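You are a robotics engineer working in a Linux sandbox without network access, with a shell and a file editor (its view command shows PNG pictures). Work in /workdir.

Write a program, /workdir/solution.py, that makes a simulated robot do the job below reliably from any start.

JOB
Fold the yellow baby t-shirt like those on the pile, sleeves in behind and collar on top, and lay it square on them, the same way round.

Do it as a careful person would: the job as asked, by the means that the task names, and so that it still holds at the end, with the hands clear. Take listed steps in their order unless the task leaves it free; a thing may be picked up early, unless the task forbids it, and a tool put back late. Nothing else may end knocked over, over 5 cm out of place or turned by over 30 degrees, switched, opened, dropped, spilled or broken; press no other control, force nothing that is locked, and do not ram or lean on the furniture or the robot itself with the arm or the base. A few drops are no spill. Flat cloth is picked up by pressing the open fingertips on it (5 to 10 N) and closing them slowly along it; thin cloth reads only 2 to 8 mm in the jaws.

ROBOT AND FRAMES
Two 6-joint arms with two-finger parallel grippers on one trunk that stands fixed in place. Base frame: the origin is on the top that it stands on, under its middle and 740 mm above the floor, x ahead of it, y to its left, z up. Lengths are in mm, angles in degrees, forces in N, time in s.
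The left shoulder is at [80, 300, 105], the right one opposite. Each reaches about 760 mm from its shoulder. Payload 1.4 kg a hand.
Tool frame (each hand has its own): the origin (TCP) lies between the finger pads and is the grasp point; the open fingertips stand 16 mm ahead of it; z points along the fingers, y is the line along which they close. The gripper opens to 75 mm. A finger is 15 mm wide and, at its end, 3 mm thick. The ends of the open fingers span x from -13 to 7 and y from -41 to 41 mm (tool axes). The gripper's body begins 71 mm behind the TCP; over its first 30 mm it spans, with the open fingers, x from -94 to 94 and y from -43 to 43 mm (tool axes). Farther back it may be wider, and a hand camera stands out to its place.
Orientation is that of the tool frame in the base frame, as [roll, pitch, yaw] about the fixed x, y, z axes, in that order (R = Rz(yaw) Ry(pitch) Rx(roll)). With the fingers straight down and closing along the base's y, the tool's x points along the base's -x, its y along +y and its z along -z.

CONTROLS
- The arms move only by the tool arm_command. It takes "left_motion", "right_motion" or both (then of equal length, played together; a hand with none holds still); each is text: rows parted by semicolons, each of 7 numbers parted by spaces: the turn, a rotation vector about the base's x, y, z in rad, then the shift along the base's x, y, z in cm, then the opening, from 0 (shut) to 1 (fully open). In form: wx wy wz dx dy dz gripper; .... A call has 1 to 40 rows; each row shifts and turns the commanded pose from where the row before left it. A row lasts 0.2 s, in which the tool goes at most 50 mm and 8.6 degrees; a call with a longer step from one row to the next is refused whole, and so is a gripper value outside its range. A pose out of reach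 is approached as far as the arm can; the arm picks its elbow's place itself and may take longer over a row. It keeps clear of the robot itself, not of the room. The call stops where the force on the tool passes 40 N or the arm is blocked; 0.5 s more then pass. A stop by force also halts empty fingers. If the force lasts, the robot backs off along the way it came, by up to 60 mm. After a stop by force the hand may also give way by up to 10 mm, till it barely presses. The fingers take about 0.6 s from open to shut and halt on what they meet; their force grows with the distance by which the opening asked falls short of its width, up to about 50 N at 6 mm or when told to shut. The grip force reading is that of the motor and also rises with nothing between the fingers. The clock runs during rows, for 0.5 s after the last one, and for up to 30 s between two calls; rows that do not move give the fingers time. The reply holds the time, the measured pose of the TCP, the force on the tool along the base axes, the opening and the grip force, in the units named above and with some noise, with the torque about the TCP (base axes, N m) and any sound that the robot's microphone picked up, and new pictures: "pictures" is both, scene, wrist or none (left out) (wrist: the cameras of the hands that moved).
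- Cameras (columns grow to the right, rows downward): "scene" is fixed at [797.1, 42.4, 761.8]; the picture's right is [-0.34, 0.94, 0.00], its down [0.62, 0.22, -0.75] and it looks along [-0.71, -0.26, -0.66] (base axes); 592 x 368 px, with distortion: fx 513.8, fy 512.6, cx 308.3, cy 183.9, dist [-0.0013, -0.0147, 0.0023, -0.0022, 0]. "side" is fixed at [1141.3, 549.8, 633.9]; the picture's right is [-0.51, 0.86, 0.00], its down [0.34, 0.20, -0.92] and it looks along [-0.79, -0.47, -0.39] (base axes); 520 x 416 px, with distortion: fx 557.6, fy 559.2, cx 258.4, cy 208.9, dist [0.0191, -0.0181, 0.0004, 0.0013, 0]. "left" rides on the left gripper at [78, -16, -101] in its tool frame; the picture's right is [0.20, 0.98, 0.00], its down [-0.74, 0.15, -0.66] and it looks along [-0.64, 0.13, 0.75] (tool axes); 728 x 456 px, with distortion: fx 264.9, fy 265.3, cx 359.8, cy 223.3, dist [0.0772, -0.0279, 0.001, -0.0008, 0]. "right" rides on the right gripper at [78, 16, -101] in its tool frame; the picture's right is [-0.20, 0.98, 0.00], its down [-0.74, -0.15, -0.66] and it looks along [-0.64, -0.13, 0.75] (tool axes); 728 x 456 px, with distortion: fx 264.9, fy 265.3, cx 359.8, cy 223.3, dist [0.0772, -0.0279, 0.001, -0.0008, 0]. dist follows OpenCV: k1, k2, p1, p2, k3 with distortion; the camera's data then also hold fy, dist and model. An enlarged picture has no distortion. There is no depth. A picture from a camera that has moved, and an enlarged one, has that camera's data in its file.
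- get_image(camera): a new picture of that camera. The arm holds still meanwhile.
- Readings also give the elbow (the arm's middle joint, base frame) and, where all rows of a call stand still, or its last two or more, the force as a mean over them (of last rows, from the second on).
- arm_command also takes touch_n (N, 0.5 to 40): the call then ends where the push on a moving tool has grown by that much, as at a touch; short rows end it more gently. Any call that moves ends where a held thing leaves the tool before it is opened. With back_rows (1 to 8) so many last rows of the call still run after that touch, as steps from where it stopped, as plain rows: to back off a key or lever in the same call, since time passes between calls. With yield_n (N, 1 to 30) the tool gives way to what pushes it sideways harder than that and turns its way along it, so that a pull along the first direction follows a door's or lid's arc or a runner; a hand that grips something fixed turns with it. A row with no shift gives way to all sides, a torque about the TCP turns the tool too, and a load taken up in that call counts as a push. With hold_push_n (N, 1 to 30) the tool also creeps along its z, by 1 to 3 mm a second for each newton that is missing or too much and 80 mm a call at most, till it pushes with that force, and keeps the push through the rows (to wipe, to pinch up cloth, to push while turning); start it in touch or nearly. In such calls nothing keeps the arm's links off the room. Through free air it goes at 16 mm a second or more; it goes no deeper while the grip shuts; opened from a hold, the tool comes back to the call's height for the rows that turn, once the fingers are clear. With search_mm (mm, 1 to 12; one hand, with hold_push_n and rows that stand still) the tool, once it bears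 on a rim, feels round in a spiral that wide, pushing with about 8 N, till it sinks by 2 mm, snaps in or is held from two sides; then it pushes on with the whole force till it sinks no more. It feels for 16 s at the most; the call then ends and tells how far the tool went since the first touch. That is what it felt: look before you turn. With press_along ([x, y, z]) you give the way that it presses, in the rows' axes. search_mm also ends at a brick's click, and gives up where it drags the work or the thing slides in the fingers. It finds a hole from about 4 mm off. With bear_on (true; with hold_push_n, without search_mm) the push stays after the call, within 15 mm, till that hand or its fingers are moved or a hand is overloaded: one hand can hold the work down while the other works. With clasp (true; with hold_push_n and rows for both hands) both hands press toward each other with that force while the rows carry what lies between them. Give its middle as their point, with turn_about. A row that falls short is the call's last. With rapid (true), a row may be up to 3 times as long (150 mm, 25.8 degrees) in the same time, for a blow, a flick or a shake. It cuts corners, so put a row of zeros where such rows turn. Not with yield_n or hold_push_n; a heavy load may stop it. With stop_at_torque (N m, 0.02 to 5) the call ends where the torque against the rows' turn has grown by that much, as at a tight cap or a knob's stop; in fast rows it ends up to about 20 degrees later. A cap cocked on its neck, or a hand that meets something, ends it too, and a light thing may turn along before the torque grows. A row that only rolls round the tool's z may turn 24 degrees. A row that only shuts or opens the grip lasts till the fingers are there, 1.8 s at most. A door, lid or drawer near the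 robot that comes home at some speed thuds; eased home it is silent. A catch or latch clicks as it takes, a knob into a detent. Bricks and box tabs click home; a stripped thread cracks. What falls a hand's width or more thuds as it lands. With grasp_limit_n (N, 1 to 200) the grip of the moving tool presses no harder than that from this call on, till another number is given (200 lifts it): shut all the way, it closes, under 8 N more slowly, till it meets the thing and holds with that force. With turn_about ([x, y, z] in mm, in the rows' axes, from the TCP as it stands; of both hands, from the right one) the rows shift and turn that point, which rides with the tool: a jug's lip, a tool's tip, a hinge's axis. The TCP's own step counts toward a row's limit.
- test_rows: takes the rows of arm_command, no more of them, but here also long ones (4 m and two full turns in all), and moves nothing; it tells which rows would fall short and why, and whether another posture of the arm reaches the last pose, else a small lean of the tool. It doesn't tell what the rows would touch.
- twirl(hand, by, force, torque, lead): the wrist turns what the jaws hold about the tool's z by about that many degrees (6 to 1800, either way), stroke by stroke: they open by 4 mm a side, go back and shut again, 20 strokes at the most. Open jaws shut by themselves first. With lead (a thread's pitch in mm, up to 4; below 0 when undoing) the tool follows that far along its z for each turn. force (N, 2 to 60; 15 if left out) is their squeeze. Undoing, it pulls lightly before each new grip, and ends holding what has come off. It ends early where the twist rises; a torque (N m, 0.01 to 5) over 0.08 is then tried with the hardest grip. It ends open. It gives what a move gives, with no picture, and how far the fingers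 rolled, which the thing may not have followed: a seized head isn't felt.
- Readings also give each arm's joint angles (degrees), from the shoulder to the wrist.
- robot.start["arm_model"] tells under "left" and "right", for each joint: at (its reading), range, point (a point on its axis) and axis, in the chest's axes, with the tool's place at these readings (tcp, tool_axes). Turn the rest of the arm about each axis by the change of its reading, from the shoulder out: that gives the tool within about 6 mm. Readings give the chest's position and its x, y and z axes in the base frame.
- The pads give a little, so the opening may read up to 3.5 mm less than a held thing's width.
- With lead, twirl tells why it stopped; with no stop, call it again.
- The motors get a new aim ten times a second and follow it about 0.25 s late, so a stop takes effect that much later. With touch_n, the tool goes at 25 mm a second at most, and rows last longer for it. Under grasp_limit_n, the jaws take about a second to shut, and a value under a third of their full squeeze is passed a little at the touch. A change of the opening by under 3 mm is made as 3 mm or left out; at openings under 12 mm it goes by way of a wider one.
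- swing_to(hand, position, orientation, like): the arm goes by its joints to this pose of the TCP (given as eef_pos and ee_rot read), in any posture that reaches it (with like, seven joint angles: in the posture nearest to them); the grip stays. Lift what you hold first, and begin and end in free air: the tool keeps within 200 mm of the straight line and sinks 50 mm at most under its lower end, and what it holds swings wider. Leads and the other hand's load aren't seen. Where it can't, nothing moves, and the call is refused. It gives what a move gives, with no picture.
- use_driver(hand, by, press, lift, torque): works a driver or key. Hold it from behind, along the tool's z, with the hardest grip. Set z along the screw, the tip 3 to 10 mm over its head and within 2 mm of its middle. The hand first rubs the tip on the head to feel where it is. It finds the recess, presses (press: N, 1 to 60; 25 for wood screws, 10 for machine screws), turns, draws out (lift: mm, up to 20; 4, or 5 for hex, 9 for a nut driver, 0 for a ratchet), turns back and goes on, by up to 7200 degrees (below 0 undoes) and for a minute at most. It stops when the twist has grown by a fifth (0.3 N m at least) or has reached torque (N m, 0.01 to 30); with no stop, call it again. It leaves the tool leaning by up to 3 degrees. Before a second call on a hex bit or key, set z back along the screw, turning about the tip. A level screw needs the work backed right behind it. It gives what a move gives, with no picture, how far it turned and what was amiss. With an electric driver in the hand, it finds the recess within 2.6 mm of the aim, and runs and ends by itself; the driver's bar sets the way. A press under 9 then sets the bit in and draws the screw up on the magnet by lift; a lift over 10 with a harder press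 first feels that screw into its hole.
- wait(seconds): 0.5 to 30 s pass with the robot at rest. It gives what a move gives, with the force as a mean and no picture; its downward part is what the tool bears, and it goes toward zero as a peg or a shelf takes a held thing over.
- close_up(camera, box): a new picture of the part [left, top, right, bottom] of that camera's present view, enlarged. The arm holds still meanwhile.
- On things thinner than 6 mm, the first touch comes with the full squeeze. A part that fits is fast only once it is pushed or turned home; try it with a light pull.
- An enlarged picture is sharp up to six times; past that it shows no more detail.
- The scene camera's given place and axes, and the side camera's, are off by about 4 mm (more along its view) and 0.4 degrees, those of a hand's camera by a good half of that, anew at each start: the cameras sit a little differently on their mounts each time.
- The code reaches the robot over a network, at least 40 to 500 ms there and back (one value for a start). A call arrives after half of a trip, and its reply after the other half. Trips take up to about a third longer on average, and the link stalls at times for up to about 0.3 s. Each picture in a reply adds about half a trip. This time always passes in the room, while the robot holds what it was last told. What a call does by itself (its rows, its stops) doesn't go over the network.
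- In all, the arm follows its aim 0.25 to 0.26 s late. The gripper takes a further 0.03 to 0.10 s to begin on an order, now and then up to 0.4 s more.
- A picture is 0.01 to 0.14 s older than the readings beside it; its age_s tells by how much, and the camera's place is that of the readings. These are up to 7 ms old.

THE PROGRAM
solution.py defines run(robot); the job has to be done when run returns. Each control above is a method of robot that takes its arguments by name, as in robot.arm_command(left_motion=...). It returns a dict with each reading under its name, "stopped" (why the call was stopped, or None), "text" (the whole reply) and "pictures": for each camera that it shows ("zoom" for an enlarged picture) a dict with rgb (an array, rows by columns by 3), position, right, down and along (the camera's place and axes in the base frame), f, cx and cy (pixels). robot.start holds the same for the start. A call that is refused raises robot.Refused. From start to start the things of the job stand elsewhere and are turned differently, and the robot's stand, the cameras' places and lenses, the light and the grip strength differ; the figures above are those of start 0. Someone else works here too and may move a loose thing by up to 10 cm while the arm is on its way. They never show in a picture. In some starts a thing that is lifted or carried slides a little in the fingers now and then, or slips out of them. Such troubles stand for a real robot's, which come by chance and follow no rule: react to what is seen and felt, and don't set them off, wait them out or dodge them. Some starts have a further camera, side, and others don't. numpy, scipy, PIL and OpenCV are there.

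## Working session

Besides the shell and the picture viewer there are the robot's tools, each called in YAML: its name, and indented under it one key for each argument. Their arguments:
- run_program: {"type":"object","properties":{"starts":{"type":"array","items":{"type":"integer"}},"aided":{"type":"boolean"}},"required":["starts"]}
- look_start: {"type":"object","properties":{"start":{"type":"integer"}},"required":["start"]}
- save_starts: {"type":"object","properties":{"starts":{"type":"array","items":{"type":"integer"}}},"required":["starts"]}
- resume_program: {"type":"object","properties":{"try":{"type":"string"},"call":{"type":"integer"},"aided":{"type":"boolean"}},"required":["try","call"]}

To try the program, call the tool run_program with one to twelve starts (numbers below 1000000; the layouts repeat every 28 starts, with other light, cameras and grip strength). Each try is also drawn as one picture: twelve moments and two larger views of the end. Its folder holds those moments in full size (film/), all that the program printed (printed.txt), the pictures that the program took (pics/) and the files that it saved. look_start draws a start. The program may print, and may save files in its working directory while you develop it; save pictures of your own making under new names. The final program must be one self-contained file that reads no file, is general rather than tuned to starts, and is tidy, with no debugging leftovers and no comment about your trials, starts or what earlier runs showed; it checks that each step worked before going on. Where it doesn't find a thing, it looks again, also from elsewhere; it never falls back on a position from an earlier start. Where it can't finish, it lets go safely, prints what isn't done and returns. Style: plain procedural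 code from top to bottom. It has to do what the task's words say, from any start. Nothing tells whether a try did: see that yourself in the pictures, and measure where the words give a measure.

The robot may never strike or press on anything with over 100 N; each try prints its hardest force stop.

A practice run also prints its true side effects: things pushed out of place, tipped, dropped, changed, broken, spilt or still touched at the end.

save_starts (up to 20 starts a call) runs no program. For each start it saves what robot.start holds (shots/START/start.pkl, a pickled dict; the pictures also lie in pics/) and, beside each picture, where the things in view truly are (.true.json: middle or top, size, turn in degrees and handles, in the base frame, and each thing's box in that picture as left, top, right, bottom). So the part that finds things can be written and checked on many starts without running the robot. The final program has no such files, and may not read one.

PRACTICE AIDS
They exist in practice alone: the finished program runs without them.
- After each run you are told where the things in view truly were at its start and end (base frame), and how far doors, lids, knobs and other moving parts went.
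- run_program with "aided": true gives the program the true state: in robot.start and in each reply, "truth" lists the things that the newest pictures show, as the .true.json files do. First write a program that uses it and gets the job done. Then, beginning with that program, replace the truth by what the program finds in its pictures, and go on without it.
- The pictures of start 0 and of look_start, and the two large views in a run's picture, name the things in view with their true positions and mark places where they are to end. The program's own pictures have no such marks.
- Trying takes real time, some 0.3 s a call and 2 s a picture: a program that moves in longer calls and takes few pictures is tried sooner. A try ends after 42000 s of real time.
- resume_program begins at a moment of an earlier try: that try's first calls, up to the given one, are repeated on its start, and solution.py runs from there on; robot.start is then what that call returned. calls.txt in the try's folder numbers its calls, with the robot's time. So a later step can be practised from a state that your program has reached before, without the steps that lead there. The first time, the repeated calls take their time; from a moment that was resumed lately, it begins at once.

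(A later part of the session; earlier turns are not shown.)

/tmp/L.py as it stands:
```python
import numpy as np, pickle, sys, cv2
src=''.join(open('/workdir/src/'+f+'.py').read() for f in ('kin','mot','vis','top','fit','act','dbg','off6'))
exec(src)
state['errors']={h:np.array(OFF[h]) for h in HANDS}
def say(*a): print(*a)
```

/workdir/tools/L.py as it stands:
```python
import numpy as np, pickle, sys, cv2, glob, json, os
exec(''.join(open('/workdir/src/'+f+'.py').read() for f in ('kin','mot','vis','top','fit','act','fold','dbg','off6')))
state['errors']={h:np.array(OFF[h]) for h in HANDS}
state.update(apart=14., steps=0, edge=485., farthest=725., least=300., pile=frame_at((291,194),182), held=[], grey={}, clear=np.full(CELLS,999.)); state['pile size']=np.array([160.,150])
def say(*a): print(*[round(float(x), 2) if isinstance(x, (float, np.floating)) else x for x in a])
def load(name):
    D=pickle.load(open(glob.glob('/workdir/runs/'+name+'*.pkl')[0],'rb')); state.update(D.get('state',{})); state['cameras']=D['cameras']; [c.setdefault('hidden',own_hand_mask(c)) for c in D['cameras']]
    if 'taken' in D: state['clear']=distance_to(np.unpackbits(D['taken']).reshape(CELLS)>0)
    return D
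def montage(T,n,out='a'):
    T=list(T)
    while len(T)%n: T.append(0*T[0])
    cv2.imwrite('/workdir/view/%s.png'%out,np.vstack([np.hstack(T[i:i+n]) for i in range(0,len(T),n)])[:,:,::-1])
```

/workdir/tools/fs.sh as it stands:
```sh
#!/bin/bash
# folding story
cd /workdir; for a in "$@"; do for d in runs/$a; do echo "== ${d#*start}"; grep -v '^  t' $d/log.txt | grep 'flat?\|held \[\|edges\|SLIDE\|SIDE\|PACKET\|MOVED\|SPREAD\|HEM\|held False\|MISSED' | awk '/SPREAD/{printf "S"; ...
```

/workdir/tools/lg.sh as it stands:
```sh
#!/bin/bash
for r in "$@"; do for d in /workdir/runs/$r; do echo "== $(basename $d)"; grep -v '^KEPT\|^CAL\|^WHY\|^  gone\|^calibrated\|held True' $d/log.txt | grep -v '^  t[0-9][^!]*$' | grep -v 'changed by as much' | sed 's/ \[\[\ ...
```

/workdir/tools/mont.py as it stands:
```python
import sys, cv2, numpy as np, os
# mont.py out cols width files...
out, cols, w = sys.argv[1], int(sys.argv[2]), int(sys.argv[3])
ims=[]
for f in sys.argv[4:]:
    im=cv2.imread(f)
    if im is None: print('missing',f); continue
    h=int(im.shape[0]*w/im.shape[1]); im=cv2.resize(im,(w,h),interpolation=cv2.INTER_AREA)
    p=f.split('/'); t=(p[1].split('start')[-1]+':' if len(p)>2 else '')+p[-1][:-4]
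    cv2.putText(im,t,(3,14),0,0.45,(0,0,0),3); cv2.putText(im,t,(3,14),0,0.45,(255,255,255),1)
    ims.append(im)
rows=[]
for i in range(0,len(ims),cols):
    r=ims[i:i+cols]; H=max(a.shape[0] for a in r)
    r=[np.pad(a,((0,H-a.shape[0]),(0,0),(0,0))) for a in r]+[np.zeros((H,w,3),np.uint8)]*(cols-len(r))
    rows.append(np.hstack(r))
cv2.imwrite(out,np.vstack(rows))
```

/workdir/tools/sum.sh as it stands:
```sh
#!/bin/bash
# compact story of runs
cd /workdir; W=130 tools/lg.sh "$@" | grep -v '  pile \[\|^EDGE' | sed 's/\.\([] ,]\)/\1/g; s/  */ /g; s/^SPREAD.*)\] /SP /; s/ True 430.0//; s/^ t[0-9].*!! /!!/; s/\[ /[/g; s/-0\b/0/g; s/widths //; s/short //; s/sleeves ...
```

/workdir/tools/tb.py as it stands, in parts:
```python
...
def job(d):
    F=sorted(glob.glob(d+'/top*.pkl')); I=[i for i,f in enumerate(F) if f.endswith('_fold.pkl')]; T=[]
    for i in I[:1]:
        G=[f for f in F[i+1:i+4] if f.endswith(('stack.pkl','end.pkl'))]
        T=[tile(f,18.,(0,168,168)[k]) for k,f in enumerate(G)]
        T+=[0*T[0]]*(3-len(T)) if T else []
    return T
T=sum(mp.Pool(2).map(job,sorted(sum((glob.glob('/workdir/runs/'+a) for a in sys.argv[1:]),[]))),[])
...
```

run_program:
  starts: [203,210,215,219,231,238,196,213,208,201,214,206]
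  aided: true

```text
start 203: the program ran to its end; ended at 369 s after 142 calls; force stops 0; side effects: none; picture: runs/072_start203/film.png
truly, at the start (base frame, mm): baby t-shirt middle [222.0, -182.0, 28.0], its own corners (two of the hem, then the upper outer ends) [[193.0, -193.0, 1.0], [214.0, -225.0, 1.0], [284.0, -182.0, 1.0], [135.0, -231.0, 24.0]], the middle of its top edge [185.0, -110.0, 8.0], 25% lying open; shallow wash basket middle [421.0, 227.0, 28.0], turned -82.0 degrees; folded baby t-shirt middle [125.0, -557.0, 30.0], turned -89.0 degrees; folded baby t-shirt middle [121.0, -555.0, 10.0], turned -91.0 degrees
truly, at the end (base frame, mm): baby t-shirt middle [107.0, -560.0, 54.0], its own corners (two of the hem, then the upper outer ends) [[172.0, -488.0, 50.0], [182.0, -573.0, 54.0], [127.0, -597.0, 49.0], [115.0, -511.0, 49.0]], the middle of its top edge [200.0, -556.0, 43.0], 28% lying open
The t-shirt lies folded on the pile.

start 210: the program ran to its end; ended at 689 s after 238 calls; force stops 0; side effects: none; picture: runs/072_start210/film.png
truly, at the start (base frame, mm): baby t-shirt middle [211.0, -153.0, 28.0], its own corners (two of the hem, then the upper outer ends) [[189.0, -175.0, 1.0], [222.0, -195.0, 1.0], [266.0, -125.0, 1.0], [153.0, -235.0, 24.0]], the middle of its top edge [146.0, -104.0, 8.0], 25% lying open; shallow wash basket middle [395.0, 307.0, 28.0], turned -76.0 degrees; folded baby t-shirt middle [186.0, -504.0, 30.0], turned -82.0 degrees; folded baby t-shirt middle [182.0, -502.0, 10.0], turned -85.0 degrees
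truly, at the end (base frame, mm): baby t-shirt middle [344.0, -50.0, 6.0], its own corners (two of the hem, then the upper outer ends) [[167.0, -168.0, 19.0], [177.0, 68.0, 14.0], [384.0, 81.0, 1.0], [447.0, -167.0, 18.0]], the middle of its top edge [496.0, -53.0, 7.0], 85% lying open
Not done: practice time is up

start 215: the program ran to its end; ended at 638 s after 204 calls; force stops 0; side effects: none; picture: runs/072_start215/film.png
truly, at the start (base frame, mm): baby t-shirt middle [217.0, -186.0, 28.0], its own corners (two of the hem, then the upper outer ends) [[189.0, -200.0, 1.0], [214.0, -230.0, 1.0], [278.0, -179.0, 1.0], [136.0, -244.0, 24.0]], the middle of its top edge [172.0, -119.0, 8.0], 25% lying open; shallow wash basket middle [394.0, 261.0, 28.0], turned -79.0 degrees; folded baby t-shirt middle [139.0, -537.0, 30.0], turned -86.0 degrees
truly, at the end (base frame, mm): baby t-shirt middle [322.0, -51.0, 8.0], its own corners (two of the hem, then the upper outer ends) [[197.0, -12.0, 1.0], [330.0, -36.0, 2.0], [538.0, -26.0, 3.0], [162.0, -176.0, 8.0]], the middle of its top edge [376.0, -162.0, 2.0], 67% lying open
Not done: practice time is up

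start 219: the program ran to its end; ended at 405 s after 142 calls; force stops 0; side effects: none; picture: runs/072_start219/film.png
truly, at the start (base frame, mm): baby t-shirt middle [191.0, -113.0, 28.0], its own corners (two of the hem, then the upper outer ends) [[165.0, -131.0, 1.0], [194.0, -156.0, 1.0], [250.0, -96.0, 1.0], [119.0, -182.0, 24.0]], the middle of its top edge [137.0, -52.0, 8.0], 25% lying open; shallow wash basket middle [423.0, 254.0, 28.0], turned -84.0 degrees; folded baby t-shirt middle [100.0, -519.0, 30.0], turned -91.0 degrees; folded baby t-shirt middle [96.0, -516.0, 10.0], turned -93.0 degrees
truly, at the end (base frame, mm): baby t-shirt middle [100.0, -520.0, 53.0], its own corners (two of the hem, then the upper outer ends) [[193.0, -481.0, 50.0], [170.0, -531.0, 44.0], [130.0, -606.0, 32.0], [98.0, -483.0, 56.0]], the middle of its top edge [190.0, -533.0, 67.0], 29% lying open
The t-shirt lies folded on the pile.

start 231: the program ran to its end; ended at 657 s after 222 calls; force stops 0; side effects: none; picture: runs/072_start231/film.png
truly, at the start (base frame, mm): baby t-shirt middle [222.0, -182.0, 28.0], its own corners (two of the hem, then the upper outer ends) [[193.0, -193.0, 1.0], [214.0, -225.0, 1.0], [284.0, -182.0, 1.0], [135.0, -231.0, 24.0]], the middle of its top edge [185.0, -110.0, 8.0], 25% lying open; shallow wash basket middle [421.0, 227.0, 28.0], turned -82.0 degrees; folded baby t-shirt middle [125.0, -557.0, 30.0], turned -89.0 degrees
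truly, at the end (base frame, mm): baby t-shirt middle [315.0, -155.0, 5.0], its own corners (two of the hem, then the upper outer ends) [[188.0, 18.0, 2.0], [426.0, 20.0, 10.0], [446.0, -231.0, 1.0], [178.0, -221.0, 1.0]], the middle of its top edge [321.0, -311.0, 2.0], 90% lying open
Not done: practice time is up

start 238: the program ran to its end; ended at 680 s after 259 calls; force stops 0; side effects: none; picture: runs/072_start238/film.png
truly, at the start (base frame, mm): baby t-shirt middle [211.0, -153.0, 28.0], its own corners (two of the hem, then the upper outer ends) [[189.0, -175.0, 1.0], [222.0, -195.0, 1.0], [266.0, -125.0, 1.0], [153.0, -235.0, 24.0]], the middle of its top edge [146.0, -104.0, 8.0], 25% lying open; shallow wash basket middle [395.0, 307.0, 28.0], turned -76.0 degrees; folded baby t-shirt middle [186.0, -504.0, 30.0], turned -82.0 degrees; folded baby t-shirt middle [182.0, -502.0, 10.0], turned -85.0 degrees
truly, at the end (base frame, mm): baby t-shirt middle [339.0, -140.0, 6.0], its own corners (two of the hem, then the upper outer ends) [[225.0, 22.0, 2.0], [450.0, 36.0, 8.0], [472.0, -212.0, 2.0], [211.0, -198.0, 1.0]], the middle of its top edge [350.0, -288.0, 2.0], 88% lying open
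Not done: practice time is up

start 196: the program ran to its end; ended at 594 s after 207 calls; force stops 0; side effects: none; picture: runs/072_start196/film.png
truly, at the start (base frame, mm): baby t-shirt middle [244.0, -260.0, 28.0], its own corners (two of the hem, then the upper outer ends) [[265.0, -237.0, 1.0], [231.0, -218.0, 1.0], [189.0, -289.0, 1.0], [299.0, -176.0, 24.0]], the middle of its top edge [310.0, -307.0, 8.0], 25% lying open; folded baby t-shirt middle [265.0, 149.0, 30.0], turned 90.0 degrees; folded baby t-shirt middle [269.0, 146.0, 10.0], turned 87.0 degrees
truly, at the end (base frame, mm): baby t-shirt middle [260.0, -117.0, 6.0], its own corners (two of the hem, then the upper outer ends) [[371.0, -273.0, 5.0], [193.0, -309.0, 6.0], [303.0, -66.0, 11.0], [404.0, -9.0, 10.0]], the middle of its top edge [195.0, 24.0, 2.0], 69% lying open; folded baby t-shirt middle [265.0, 149.0, 30.0], turned 90.0 degrees
Not done: practice time is up

start 213: the program ran to its end; ended at 693 s after 228 calls; force stops 0; side effects: none; picture: runs/072_start213/film.png
truly, at the start (base frame, mm): baby t-shirt middle [277.0, -228.0, 28.0], its own corners (two of the hem, then the upper outer ends) [[294.0, -202.0, 1.0], [259.0, -188.0, 1.0], [228.0, -264.0, 1.0], [319.0, -137.0, 24.0]], the middle of its top edge [350.0, -264.0, 8.0], 25% lying open; folded baby t-shirt middle [270.0, 141.0, 30.0], turned 95.0 degrees; folded baby t-shirt middle [274.0, 139.0, 10.0], turned 92.0 degrees
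truly, at the end (base frame, mm): baby t-shirt middle [228.0, -205.0, 8.0], its own corners (two of the hem, then the upper outer ends) [[189.0, 4.0, 8.0], [357.0, -113.0, 5.0], [313.0, -347.0, 8.0], [297.0, -160.0, 1.0]], the middle of its top edge [190.0, -338.0, 2.0], 54% lying open; folded baby t-shirt middle [270.0, 141.0, 30.0], turned 94.0 degrees
Not done: practice time is up

start 208: the program ran to its end; ended at 661 s after 237 calls; force stops 0; side effects: none; picture: runs/072_start208/film.png
truly, at the start (base frame, mm): baby t-shirt middle [194.0, -146.0, 28.0], its own corners (two of the hem, then the upper outer ends) [[225.0, -142.0, 1.0], [212.0, -106.0, 1.0], [134.0, -131.0, 1.0], [290.0, -119.0, 24.0]], the middle of its top edge [213.0, -225.0, 8.0], 25% lying open; folded baby t-shirt middle [224.0, 141.0, 30.0], turned 90.0 degrees; folded baby t-shirt middle [227.0, 138.0, 10.0], turned 88.0 degrees
truly, at the end (base frame, mm): baby t-shirt middle [302.0, -40.0, 8.0], its own corners (two of the hem, then the upper outer ends) [[142.0, -80.0, 7.0], [121.0, -21.0, 14.0], [337.0, -15.0, 33.0], [415.0, -91.0, 11.0]], the middle of its top edge [440.0, -14.0, -19.0], 55% lying open
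Not done: practice time is up

start 201: the program ran to its end; ended at 684 s after 230 calls; force stops 0; side effects: none; picture: runs/072_start201/film.png
truly, at the start (base frame, mm): baby t-shirt middle [190.0, -110.0, 28.0], its own corners (two of the hem, then the upper outer ends) [[212.0, -88.0, 1.0], [180.0, -67.0, 1.0], [134.0, -135.0, 1.0], [250.0, -30.0, 24.0]], the middle of its top edge [253.0, -161.0, 8.0], 25% lying open; folded baby t-shirt middle [239.0, 199.0, 30.0], turned 91.0 degrees; folded baby t-shirt middle [242.0, 196.0, 10.0], turned 89.0 degrees
truly, at the end (base frame, mm): baby t-shirt middle [305.0, -157.0, 23.0], its own corners (two of the hem, then the upper outer ends) [[350.0, -137.0, 46.0], [382.0, -71.0, 3.0], [285.0, -215.0, 17.0], [342.0, -224.0, 1.0]], the middle of its top edge [229.0, -221.0, 2.0], 35% lying open
Not done: practice time is up

start 214: the program ran to its end; ended at 642 s after 216 calls; force stops 0; side effects: none; picture: runs/072_start214/film.png
truly, at the start (base frame, mm): baby t-shirt middle [229.0, -177.0, 28.0], its own corners (two of the hem, then the upper outer ends) [[250.0, -154.0, 1.0], [216.0, -136.0, 1.0], [175.0, -207.0, 1.0], [283.0, -93.0, 24.0]], the middle of its top edge [296.0, -223.0, 8.0], 25% lying open; folded baby t-shirt middle [275.0, 144.0, 30.0], turned 87.0 degrees; folded baby t-shirt middle [278.0, 141.0, 10.0], turned 85.0 degrees
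truly, at the end (base frame, mm): baby t-shirt middle [248.0, -87.0, 8.0], its own corners (two of the hem, then the upper outer ends) [[182.0, -285.0, 17.0], [315.0, -115.0, 15.0], [218.0, 33.0, 8.0], [396.0, -145.0, 9.0]], the middle of its top edge [311.0, 24.0, 3.0], 55% lying open; folded baby t-shirt middle [275.0, 144.0, 30.0], turned 87.0 degrees
Not done: practice time is up

start 206: the program ran to its end; ended at 637 s after 208 calls; force stops 0; side effects: none; picture: runs/072_start206/film.png
truly, at the start (base frame, mm): baby t-shirt middle [198.0, -125.0, 28.0], its own corners (two of the hem, then the upper outer ends) [[227.0, -113.0, 1.0], [205.0, -81.0, 1.0], [137.0, -127.0, 1.0], [284.0, -73.0, 24.0]], the middle of its top edge [238.0, -196.0, 8.0], 25% lying open; folded baby t-shirt middle [223.0, 217.0, 30.0], turned 90.0 degrees; folded baby t-shirt middle [226.0, 215.0, 10.0], turned 88.0 degrees
truly, at the end (base frame, mm): baby t-shirt middle [310.0, -28.0, 3.0], its own corners (two of the hem, then the upper outer ends) [[144.0, -172.0, 4.0], [126.0, 76.0, 12.0], [414.0, 73.0, 15.0], [420.0, -203.0, 10.0]], the middle of its top edge [448.0, 3.0, -25.0], 84% lying open
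Not done: practice time is up
```

```bash
cd /workdir; tools/fs.sh '072*' | sed 's/ e \[[^]]*\] [-0-9.]* neck;//g' | cut -c1-1300
```

```text
== 196
SMright;SSSH sl [154 156]; e[314 19] -85.9 neck;H sl [174 170]; e[161 -135] 2.6 neck;SLIDE; e[145 -152] 2.8 [127 127 126 127 171 171 161] [126 126 125 125 169 162 142] 3.06;LEFT; h[86 86 85 40]; h[80 81 81 35]; e[135 -158] 5.5 [69 69 69 67 65 63 62] [126 126 126 126 170 166 149] 2.4;SLIDE; e[147 -26] -3.6 [73 73 72 70 68 66 65] [126 126 126 126 175 202 159] 4.62;RIGHT; h[76 78 81 81]; h[73 75 80 81]; e[142 -40] -0.1 [73 73 72 70 65 60 54] [62 57 53 63 71 75 83] 1.83;PACKET [299 -31] -10.7 [167 143] 0.93;PACKET [388 -78] 174.3 [177 158] 0.89;PACKET [345 154] -171.99 [175 158] 0.93;PACKET [345 150] -172.45 [170 169] 0.91;PACKET [339 152] -176.3 [168 178] 0.89;SSS
== 201
SSHH sl [170 195]; e[140 -86] 2.8 neck;LEFT; h[71 79 81 50]; e[135 -89] 4.4 [66 68 69 68 66 76 68] [128 126 127 127 171 197 173] 2.25;SLIDE; e[138 -47] 5.2 [73 75 75 73 70 86 71] [128 126 127 127 171 197 170] 3.5;RIGHT; h[80 80 80 78]; h[78 78 78 76]; e[134 -62] 6.8 [73 75 75 74 70 88 71] [72 75 76 77 77 78 77] 2.71;PACKET [296 -44] 8.91 [159 167] 0.91;PACKET [381 -67] 173.68 [177 181] 0.84;PACKET [319 203] -174.32 [173 187] 0.89;SSUSSSSSMright;Mright;Mright;SSMright;Mright;S
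== 203
SSSSH sl [158 160]; e[310 21] -86.0 neck;H sl [159 165]; e[170 -127] 5.0 neck;LEFT; h[94 107 100 94]; h[72 84 77 81]; e[162 -132] 6.8 [59 65 69 71 70 72 75] [125 126 126 127 146 166 151] 0.8;SLIDE; e[176 -22] -3.6 [62 67 70 71 74 78 81] [124 126 127 127 155 167 148] 2.75;RIGHT; h[64 70 75 22]; e[171 -31] -1.3 [62 67 71 72 73 76 77] [74 71 72 73 70 70 71] 2.19;PACKET [341 -36] 0.35 [160 144] 0.96;PACKET [388 -64] 171.8 [169 152] 0.94; hFalse;PACKET [37 -564] 2.72 [173 158] 0.92;
== 206
SSHH sl [156 162]; e[138 -45] -0.3 neck;SLIDE; e[127 -46] 0.1 [122 121 126 130 135 156 161] [123 123 122 119 118 138 153] 3.66;LEFT; h[70 75 78 43]; e[124 -54] 2.6 [66 67 67 64 64 77 67] [123 123 122 119 118 141 157] 1.8;SLIDE; e[124 -27] -2.2 [71 71 71 67 67 87 68] [122 123 121 119 119 141 156] 3.15;RIGHT; h[71 79 71 40]; e[121 -41] 1.7 [71 72 71 67 65 81 69] [69 67 71 72 72 79 86] 1.7;PACKET [282 -36] -1.78 [153 160] 0.9;PACKET [357 -64] 168.74 [181 163] 0.84;PACKET [313 226] -175.89 [178 165] 0.88;PACKET [297 226] -173.21 [172 164] 0.87;PACKET [303 228] -173.08 [173 167] 0.87;SSSSSU
== 208
SSHH sl [154 174]; e[154 -118] 4.0 neck;SLIDE; e[128 -117] -2.7 [119 124 126 127 160 147 130] [122 121 121 122 149 178 160] 13.48;LEFT; h[72 95 104 109]; h[61 71 80 -33]; e[123 -117] -2.4 [66 67 68 68 65 66 68] [122 121 121 123 145 178 163] 2.4;SLIDE; e[130 -43] 2.8 [69 70 72 72 71 73 74] [122 122 122 122 168 199 159] 4.4;RIGHT; h[73 77 79 82]; h[71 74 76 79]; e[128 -56] 5.8 [69 70 72 72 69 68 68] [65 60 57 68 75 85 91] 3.39;PACKET [285 -44] 3.23 [157 149] 0.94;PACKET [363 -83] 173.3 [180 167] 0.91;PACKET [315 140] -176.55 [180 174] 0.9;PACKET [277 133] 167.24 [167 219] 0.83;SSSSMright;SSU sl [146 147]; e[129 -94] -6.4 neck;LEFT; h[73 85 89 41]; h[70 78 83 -6]; e[126 -101] -4.8 [67 69 67 69 73 80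 86] [120 120 118 114 110 121 129] 1.68;SLIDE; e[129 -44] 0.4 [67 70 72 75 84 91 93] [121 120 117 115 109 117 123] 3.55;RIGHT;Mleft right; h[71 71 55 56];
== 210
SSSSH sl [177 160]; e[311 27] -88.4 neck;H sl [176 164]; e[172 -53] 4.7 neck;LEFT; h[89 94 97 63]; h[70 75 78 77]; e[166 -60] 6.2 [71 71 72 72 69 71 75] [124 126 126 125 130 159 160] 0.85;SLIDE; e[171 -22] -1.7 [76 77 76 75 72 75 79] [124 126 126 125 140 159 158] 2.7;RIGHT; h[74 73 59 27]; e[167 -29] 0.2 [77 77 76 74 72 73 74] [75 74 72 71 68 67 66] 1.88;PACKET [331 -28] 2.71 [166 143] 0.96;PACKET [387 -70] 168.95 [163 149] 0.93; hFalse;PACKET [110 -510] 9.06 [170 150] 0.92;SMOVED;SSHSMOVED;HHHSSU
== 213
SMright;SSSSSSSH sl [157 150]; e[313 9] -89.0 neck;H sl [150 159]; e[167 -138] 5.4 neck;SLIDE; e[169 -122] 1.7 [123 127 131 130 146 146 121] [122 123 124 125 149 159 148] 2.03;LEFT; h[96 101 101 50]; h[66 71 71 28]; e[163 -117] 0.9 [63 62 60 57 55 53 50] [123 123 123 125 138 158 152] 2.69;SSUSSSSMright;Mright;Mright;SSMright;
== 214
SSSSSSSSSSSS sl [158 188]; e[175 -99] 9.5 neck;H sl [172 153]; e[142 -136] 3.0 neck;LEFT; h[86 87 92 54]; h[81 82 87 49]; e[137 -137] 3.9 [56 67 70 76 84 91 95] [128 132 128 126 153 165 134] 1.57;SSUSSS
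== 215
SSSUH sl [161 151]; e[177 -91] 0.7 neck;LEFT; h[93 91 88 89]; h[74 74 72 44]; e[170 -100] 3.8 [67 67 68 68 67 67 70] [128 128 129 129 149 154 140] 0.74;SLIDE; e[172 -21] -4.1 [69 70 70 70 69 70 72] [128 128 129 129 169 185 152] 4.55;RIGHT; h[60 59 57 13]; e[168 -24] -3.3 [69 69 70 71 70 69 69] [78 71 69 69 66 67 63] 1.27;PACKET [331 -33] -2.6 [164 142] 0.97;PACKET [402 -67] 177.44 [178 151] 0.92; hFalse;PACKET [44 -497] -13.78 [181 148] 0.95;SSSSSSSH
== 219
SSSUU sl [171 170]; e[305 16] -86.3 neck;H sl [161 154]; e[170 -82] -0.0 neck;LEFT; h[79 86 86 90]; h[73 82 78 83]; e[168 -83] 0.4 [70 69 69 65 65 85 89] [125 127 127 127 155 157 149] 0.52;SLIDE; e[169 -26] -6.3 [75 76 75 72 88 92 103] [123 127 128 127 163 162 152] 5.74;RIGHT; h[75 72 73 74]; e[163 -34] -5.9 [76 76 74 72 90 96 102] [69 70 72 71 70 72 75] 1.65;PACKET [329 -46] -3.81 [166 177] 0.86;PACKET [404 -70] 169.3 [171 178] 0.9; hFalse;PACKET [15 -503] -10.46 [176 165] 0.9;
== 231
SSSSSSH sl [154 154]; e[309 24] -89.6 neck;H sl [152 162]; e[176 -124] 2.6 neck;LEFT; h[79 85 88 62]; h[74 78 81 56]; e[171 -130] 4.5 [65 65 65 63 61 68 62] [121 122 123 125 132 156 157] 0.97;SLIDE; e[176 -19] -4.9 [67 67 66 64 61 71 66] [121 122 123 125 142 156 156] 1.41;RIGHT; h[81 79 76 74]; h[78 76 72 73]; e[173 -27] -2.2 [67 67 66 64 60 63 59] [72 66 67 68 71 72 77] 1.46;PACKET [340 -36] -3.74 [160 146] 0.96;PACKET [388 -63] 174.96 [175 160] 0.87; hFalse;PACKET [34 -521] -10.46 [181 157] 0.88;SSSSSH
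== 238
SSSSMleft;Mleft;Mleft;SSMleft;Mleft;Mleft;SSSMleft;Mleft;Mleft;SSMleft;Mleft;Mleft;SSSSSH sl [155 160]; e[325 26] -87.7 neck;HMleft;Mleft;Mleft; sl [156 161]; e[328 29] -88.6 neck;HMleft;Mleft;Mleft; sl [155 162]; e[328 29] -88.6 neck;SMleft;Mleft;Mleft;HMleft;Mleft;Mleft;
```

```bash
cd /workdir; sed -i 's/for i in I\[:1\]:/A=[]\n    for i in I:/; s/        T+=\[0\*T\[0\]\]\*(3-len(T)) if T else \[\]/        A+=T+[0*T[0]]*(3-len(T)) if T else []/; s/^    return T$/    return A/' tools/tb.py; python3 tools/tb.py '072*'; grep -H "^RESULT" runs/072*/log.txt | sed 's/.*start//; s/\.\([] ]\)/\1/g; s/  */ /g'
```

```text
196/log.txt:RESULT [-4 3 -6 13] faults [93 26 27 36 75 19 0 10 8 13 71]
196/log.txt:RESULT [-5 2 -6 19] faults [136 27 55 52 71 46 17 4 -7 3 73]
196/log.txt:RESULT [-12 7 4 15] faults [108 53 86 63 36 51 24 19 15 18 0]
203/log.txt:RESULT [11 -9 7 -7] faults [77 42 9 42 66 26 62 10 46 87 0]
206/log.txt:RESULT [ 5 -3 13 -5] faults [ 91 21 31 69 32 123 21 55 28 116 0]
206/log.txt:RESULT [-7 4 6 3] faults [ 45 34 37 70 56 103 33 60 16 100 0]
206/log.txt:RESULT [-3 1 10 0] faults [ 73 11 43 71 57 120 49 49 44 125 0]
208/log.txt:RESULT [ 9 -2 -5 17] faults [125 24 51 57 28 44 -4 22 5 24 0]
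210/log.txt:RESULT [ -4 -1 -26 15] faults [106 116 63 42 11 43 35 3 24 53 0]
215/log.txt:RESULT [15 -0 21 -7] faults [151 30 63 30 149 15 11 12 7 21 146]
219/log.txt:RESULT [ 0 1 -2 11] faults [76 9 33 57 76 50 85 34 68 49 0]
231/log.txt:RESULT [ 20 -2 18 -11] faults [144 52 78 68 117 61 41 31 22 83 155]
```

View /workdir/view/a.png

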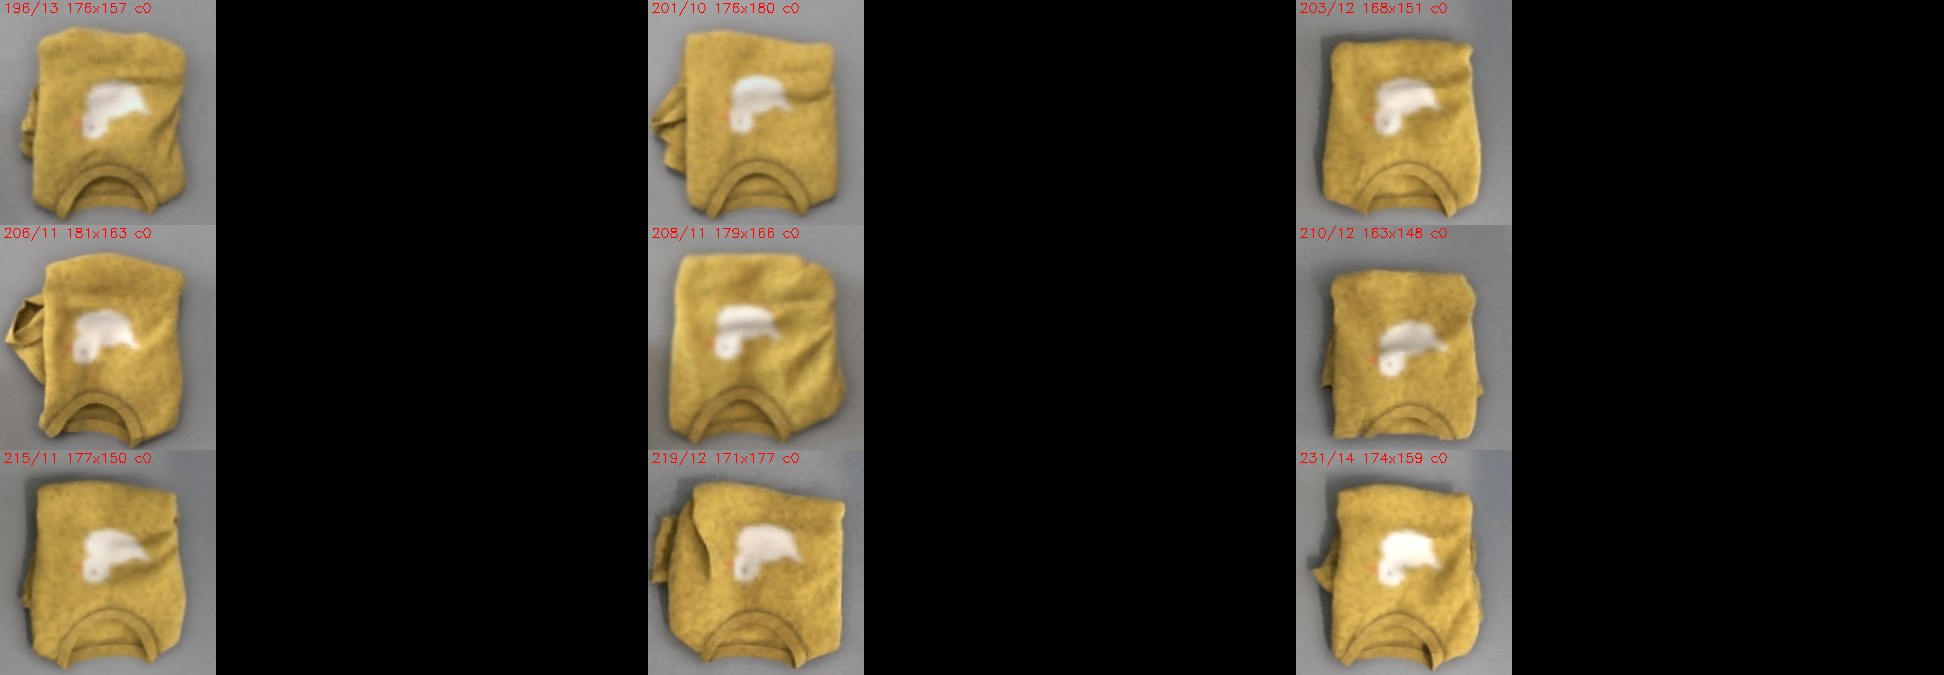

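```bash
cd /workdir; for s in 203 210 215 219 231; do echo == $s; awk '/^AT/{p=1} p{print} /^RESULT/{if(p)exit}' runs/072_start$s/log.txt | sed 's/ real[0-9]*//; s/F\[[^]]*\] //g; s/lag\[[^]]*\] //g; s/\.\([] ]\)/\1/g; s/  */ /g; s/l \[.*| //' | cut -c1-150 | tr '\n' ';'; echo; done; grep -h calibrated runs/072_start238/log.txt runs/072_start210/log.txt
```

```text
== 203
AT [172 -25] {1: [125, -557, -89], 0: [121, -555, -91]}; t345.5 n4 r [ 247 -543 86] w3.6/54 ;AT [122 19] {1: [125, -557, -89], 0: [121, -555, -91]}; t346.5 n2 r [ 178 -549 85] w3.6/53 ;AT [53 14] {1: [125, -557, -89], 0: [121, -555, -91]}; t347.5 n2 r [ 124 -553 84] w3.6/54 ;AT [-2 11] {1: [99, -559, -90], 0: [121, -555, -91]}; t348.5 n2 r [ 71 -555 83] w3.6/54 ;AT [-56 10] {1: [99, -559, -90], 0: [121, -555, -91]}; pile now [ 94 -559] 9.96 {1: [99, -559, -90], 0: [121, -555, -91]}; t350.6 n4 r [ 42 -561 84] w3.4/54 ;AT [-57 12] {1: [99, -559, -90], 0: [121, -555, -91]}; t351.4 n1 r [ 30 -562 70] w3.4/54 ; t352.9 n5 r [ -2 -571 132] w35.7/0 ; held True;SQUARE 26.98 6.02; t355.6 n9 r [ -17 -579 126] w0.0/41 ; t357.0 n4 r [ -15 -573 31] w0.0/41 ; t358.8 n6 r [ 30 -569 28] w0.0/41 ; t359.6 n1 r [ 6 -574 29] w0.0/42 ; t361.1 n5 r [ 5 -578 105] w0.0/41 ; held False; t363.5 n9 r [ 208 -561 328] w0.0/42 ; t367.7 n17 r [ 358 -159 388] w0.0/41 ;PACKET [ 37 -564] 2.72 [173 158] 0.92;RESULT [11 -9 7 -7] faults [77 42 9 42 66 26 62 10 46 87 0];
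== 210
AT [174 -25] {1: [186, -504, -82], 0: [182, -502, -85]}; t356.0 n4 r [ 313 -474 87] w4.2/53 ;AT [127 22] {1: [186, -504, -82], 0: [182, -502, -85]}; t357.2 n2 r [ 246 -489 86] w4.2/52 ;AT [58 14] {1: [185, -504, -82], 0: [182, -502, -85]}; t358.3 n2 r [ 193 -500 86] w4.2/52 ;AT [ 3 10] {1: [167, -507, -83], 0: [181, -502, -85]}; t359.4 n2 r [ 140 -507 84] w4.2/52 ;AT [-51 8] {1: [161, -509, -82], 0: [181, -502, -85]}; pile now [ 158 -518] 7.8 {1: [161, -509, -82], 0: [181, -502, -85]}; t361.9 n4 r [ 111 -519 83] w4.2/52 ;AT [-52 11] {1: [161, -509, -82], 0: [181, -502, -85]}; t362.8 n1 r [ 98 -519 69] w4.2/52 ; t364.4 n5 r [ 65 -529 130] w35.6/0 ; held True;SQUARE 29.49 5.08; t367.4 n10 r [ 52 -534 130] w0.0/40 ; t369.0 n4 r [ 50 -529 29] w0.0/40 ; t370.8 n6 r [ 99 -523 27] w0.0/40 ; t371.7 n1 r [ 77 -531 28] w0.0/41 ; t373.6 n5 r [ 76 -532 101] w0.0/40 ; held False; t378.6 n22 r [ 182 -572 338] w0.0/40 ; t383.0 n17 r [ 333 -168 392] w0.0/40 ;PACKET [ 110 -510] 9.06 [170 150] 0.92;RESULT [ -4 -1 -26 15] faults [106 116 63 42 11 43 35 3 24 53 0];
== 215
AT [170 -25] {1: [139, -537, -86], 0: [135, -535, -88]}; t358.0 n4 r [ 264 -515 86] w3.6/55 ;AT [126 21] {1: [139, -537, -86], 0: [135, -535, -88]}; t359.4 n2 r [ 194 -528 87] w3.6/56 ;AT [55 13] {1: [138, -537, -86], 0: [135, -535, -88]}; t360.7 n2 r [ 141 -535 86] w3.6/56 ;AT [1 9] {1: [115, -540, -88], 0: [133, -536, -89]}; t362.1 n2 r [ 86 -539 85] w3.6/56 ;AT [-55 9] {1: [114, -540, -88], 0: [133, -535, -89]}; pile now [ 107 -510] 2.58 {1: [114, -540, -88], 0: [133, -535, -89]}; t365.4 n4 r [ 58 -509 86] w3.6/56 ;AT [-54 8] {1: [114, -540, -88], 0: [133, -535, -89]}; t366.6 n1 r [ 46 -505 72] w3.6/56 ; t368.4 n5 r [ 9 -514 131] w36.4/0 ; held True;SQUARE 28.14 5.61; t371.5 n10 r [ -4 -517 128] w0.0/39 ; t373.3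 n4 r [ -3 -511 31] w0.0/39 ; t375.5 n6 r [ 46 -510 28] w0.0/38 ; t376.5 n1 r [ 20 -515 28] w0.0/39 ; t378.3 n5 r [ 19 -517 99] w0.0/38 ; held False; t383.5 n22 r [ 202 -568 327] w0.0/39 ; t388.1 n17 r [ 355 -163 388] w0.0/38 ;PACKET [ 44 -497] -13.78 [181 148] 0.95;RESULT [15 -0 21 -7] faults [151 30 63 30 149 15 11 12 7 21 146];
== 219
AT [172 -26] {1: [100, -519, -91], 0: [96, -516, -93]}; t375.1 n4 r [ 228 -511 87] w3.8/17 ;AT [127 18] {1: [100, -519, -91], 0: [96, -516, -93]}; t376.3 n2 r [ 158 -517 85] w3.8/16 ;AT [56 10] {1: [100, -519, -91], 0: [96, -516, -93]}; t377.5 n2 r [ 105 -516 85] w3.8/16 ;AT [3 9] {1: [87, -519, -91], 0: [95, -516, -93]}; t378.8 n2 r [ 51 -513 83] w3.8/16 ;AT [-52 10] {1: [85, -519, -91], 0: [95, -516, -93]}; pile now [ 79 -527] -2.08 {1: [85, -519, -91], 0: [95, -516, -93]}; t381.6 n4 r [ 33 -519 83] w3.8/16 ;AT [-51 11] {1: [85, -519, -91], 0: [95, -516, -93]}; t382.6 n1 r [ 19 -517 69] w3.8/16 ; t384.4 n5 r [ -17 -520 131] w35.7/0 ; held True;SQUARE 18.75 5.19; t387.4 n10 r [ -33 -525 129] w0.0/38 ; t389.1 n4 r [ -31 -519 31] w0.0/38 ; t390.8 n5 r [ 9 -521 27] w0.0/38 ; t391.7 n1 r [ -16 -525 26] w0.0/38 ; t393.4 n5 r [ -18 -525 99] w0.0/38 ; held False; t398.7 n23 r [ 202 -574 326] w0.0/38 ; t403.2 n17 r [ 357 -168 384] w0.0/38 ;PACKET [ 15 -503] -10.46 [176 165] 0.9;RESULT [ 0 1 -2 11] faults [76 9 33 57 76 50 85 34 68 49 0];
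== 231
AT [173 -29] {1: [125, -557, -89], 0: [121, -555, -91]}; t442.0 n4 r [ 248 -544 85] w4.2/54 ;AT [123 17] {1: [125, -557, -89], 0: [121, -555, -91]}; t443.2 n2 r [ 181 -548 82] w4.2/54 ;AT [55 13] {1: [125, -557, -89], 0: [121, -555, -91]}; t444.4 n2 r [ 129 -555 83] w4.2/54 ;AT [2 8] {1: [103, -558, -91], 0: [119, -555, -92]}; t445.6 n2 r [ 74 -556 81] w4.2/53 ;AT [-53 7] {1: [98, -557, -91], 0: [118, -555, -92]}; pile now [ 94 -522] 2.45 {1: [98, -557, -91], 0: [118, -555, -92]}; t448.4 n4 r [ 46 -520 84] w4.2/54 ;AT [-52 9] {1: [98, -557, -91], 0: [118, -555, -92]}; t449.4 n1 r [ 33 -517 69] w4.2/54 ; t451.1 n5 r [ -4 -525 130] w36.3/0 ; held True;SQUARE 27.0 4.99; t453.6 n8 r [ -18 -530 128] w0.0/37 ; t455.3 n4 r [ -19 -520 29] w0.0/37 ; t457.2 n6 r [ 30 -522 29] w0.0/37 ; t458.2 n1 r [ 5 -526 28] w0.0/38 ; t459.9 n5 r [ 4 -530 102] w0.0/38 ; held False; t462.6 n10 r [ 207 -563 330] w0.0/37 ; t467.0 n17 r [ 358 -160 386] w0.0/37 ;PACKET [ 34 -521] -10.46 [181 157] 0.88;RESULT [ 20 -2 18 -11] faults [144 52 78 68 117 61 41 31 22 83 155];
calibrated left [34, 34, 34, 34, 34, 34, 34, 34, 34] 0.94 [-1.6, 2.7, 1.1, -5.7, 1.3, -0.3, -17.2, 1.5, 4.1, 0.4, -0.8, -0.0, -0.7, 2.2, 1.2]
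calibrated right [46] 1.0 [-0.3, 1.4, 0.8, -5.7, 0.9, 5.0, -18.8, -4.3, 3.7, -0.1, -0.2, 0.0, -0.1, -0.5, -2.6]
calibrated left [48] 1.0 [-0.1, -0.6, 0.8, -4.6, 0.6, -0.2, -17.2, 1.8, 1.9, -0.2, 0.1, -0.0, 1.0, 0.3, -4.7]
calibrated right [46] 1.0 [-0.3, 1.5, 0.8, -5.8, 0.9, 5.1, -19.1, -4.6, 4.6, -0.2, 0.1, -0.0, -2.7, 1.3, -0.5]
```

```bash
cd /workdir; C=700 tools/sum.sh '072_start21[345]' '072_start23[18]' 072_start201 | cut -c1-700; python3 tools/mont.py view/a.png 7 280 runs/072_start214/top{01,02,03,04,05,06,07,08,09,10,11,12,13,16}*.png runs/072_start213/top0[1-9]*.png runs/072_start213/top1[0-4]*.png runs/072_start231/top0[1-7]*.png
```

```text
== 072_start213
SP 0;MISSED right;SP 0;SP 0;SP 0;SP 283; span 330;SP 251; span 260;SP 365; span 401;SP 350; span 397; flat? [381 -188] 179 [252 252 251 249] [83 104 94 103 82] [205 199];HEM [381 -188] 178 turn 204; span 214; flat? [313 9] -90 [245 246 248 252] [-1 -4 -2 -2 -4] [157 150]; edges [313 9] -89.0 neck;HEM [308 9] -92 direct 196; span 211; flat? [167 -138] 5 [242 243 251 251] [0 0 0 0 0] [150 159]; edges [167 -138] 5.4 neck;SLIDE [163 -115] [55 95 235 121]; edges [169 -122] 1.7 [123 127 131 130 146 146 121] [122 123 124 125 149 159 148] 2.03;SIDE 1.0 [rb, ls]; held [96 101 101 50]; held [66 71 71 28]; edges [163 -117] 0.9 [63 62 60 57 55 53 50] [123 123 123 125 138 158 152] 2.69;SP 348; span 370;S
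== 072_start214
SP 0;SP 0;SP 372; span 397;SP 331; span 331;SP 331; span 377;SP 245; span 271;SP 336; span 398;SP 334; span 334;SP 345; span 382;SP 277; span 334;SP 323; span 404;SP 241; span 242; flat? [175 -99] 7 [236 240 240 243] [0 0 0 0 0] [158 188]; edges [175 -99] 9.5 neck;HEM [175 -98] 5 direct 187; span 211; flat? [142 -136] -1 [250 255 253 253] [11 0 0 0 0] [172 153]; edges [142 -136] 3.0 neck;SIDE 1.0 [rb, ls]; held [86 87 92 54]; held [81 82 87 49]; edges [137 -137] 3.9 [56 67 70 76 84 91 95] [128 132 128 126 153 165 134] 1.57;SP 298; span 363;SP 390; span 402;HEM [405 -172] 179 up direct 197; span 212;SP 350; span 367;SP 246; span 252;SP 336; span 317;END 22 4033;
== 072_start215
SP 0 False 430.0;SP 0;SP 361; span 398;HEM [402 -132] -179 up direct 199; span 205; flat? [163 -83] -1 [244 244 245 245] [-5 -8 -18 -8 -11] [198 139];HEM [163 -83] -1 direct 195; span 217; flat? [177 -91] 0 [255 255 254 253] [-8 -9 -16 -10 -12] [161 151]; edges [177 -91] 0.7 neck;SIDE 1.0 [rb, ls]; held [93 91 88 89]; held [74 74 72 44]; edges [170 -100] 3.8 [67 67 68 68 67 67 70] [128 128 129 129 149 154 140] 0.74;SLIDE [170 -20] [55 43 235 43]; edges [172 -21] -4.1 [69 70 70 70 69 70 72] [128 128 129 129 169 185 152] 4.55;SIDE -1.0 [lb, rs]; held [60 59 57 13]; edges [168 -24] -3.3 [69 69 70 71 70 69 69] [78 71 69 69 66 67 63] 1.27;HALF 337.39;PACKET [331 -33] -2.6 [164 142] 0.97;PACKET [4
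== 072_start231
SP 0;SP 0;SP 389; span 406;SP 269; span 282;SP 339; span 367;SP 363; span 402; flat? [379 -132] -178 [242 243 242 244] [88 106 100 103 83] [194 205];HEM [379 -128] -175 turn 198; span 207; flat? [309 24] -89 [251 252 251 251] [-8 -5 -6 -10 -5] [154 154]; edges [309 24] -89.6 neck;HEM [308 24] -88 direct 203; span 213; flat? [176 -124] 3 [243 247 248 247] [-12 -6 -8 -9 -6] [152 162]; edges [176 -124] 2.6 neck;SIDE 1.0 [rb, ls]; held [79 85 88 62]; held [74 78 81 56]; edges [171 -130] 4.5 [65 65 65 63 61 68 62] [121 122 123 125 132 156 157] 0.97;SLIDE [170 -20] [55 41 235 41]; edges [176 -19] -4.9 [67 67 66 64 61 71 66] [121 122 123 125 142 156 156] 1.41;SIDE -1.0 [lb, rs]; held [81 79 76 74];
== 072_start238
SP 0;SP 0;SP 333; span 368;SP 306;MISSED left;MISSED left;MISSED left;SP 372; span 398;SP 355;MISSED left;MISSED left;MISSED left;SP 0;SP 374; span 400;SP 313;MISSED left;MISSED left;MISSED left;SP 0;SP 377;MISSED left;MISSED left;MISSED left;SP 0;SP 0;SP 0;SP 339; span 397;SP 390; span 406; flat? [418 -80] 179 [233 236 239 244] [73 96 89 104 81] [196 190];HEM [418 -81] 177 turn 184; span 214; flat? [325 26] -88 [243 238 233 232] [10 7 9 6 5] [155 160]; edges [325 26] -87.7 neck;HEM [327 26] -89 direct 195;MISSED left;MISSED left;MISSED left; flat? [328 29] -89 [238 237 234 234] [10 7 8 6 5] [156 161]; edges [328 29] -88.6 neck;HEM [328 29] -88 direct 191;MISSED left;MISSED left;MISSED left;
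== 072_start201
SP 0;SP 380; span 399; flat? [409 -96] -176 [247 248 251 253] [68 87 76 87 63] [209 203];HEM [409 -95] -177 turn 197; span 208; flat? [308 23] -88 [253 256 257 257] [-8 -7 -8 -7 -4] [131 162];HEM [304 23] -88 direct 204; span 213; flat? [140 -86] 2 [254 252 252 252] [0 0 0 0 0] [170 195]; edges [140 -86] 2.8 neck;SIDE 1.0 [rb, ls]; held [71 79 81 50]; edges [135 -89] 4.4 [66 68 69 68 66 76 68] [128 126 127 127 171 197 173] 2.25;SLIDE [126 -20] [55 44 235 52]; edges [138 -47] 5.2 [73 75 75 73 70 86 71] [128 126 127 127 171 197 170] 3.5;SIDE -1.0 [lb, rs]; held [80 80 80 78]; held [78 78 78 76]; edges [134 -62] 6.8 [73 75 75 74 70 88 71] [72 75 76 77 77 78 77] 2.71;HALF 335.85;PACKET [296 -44]
```

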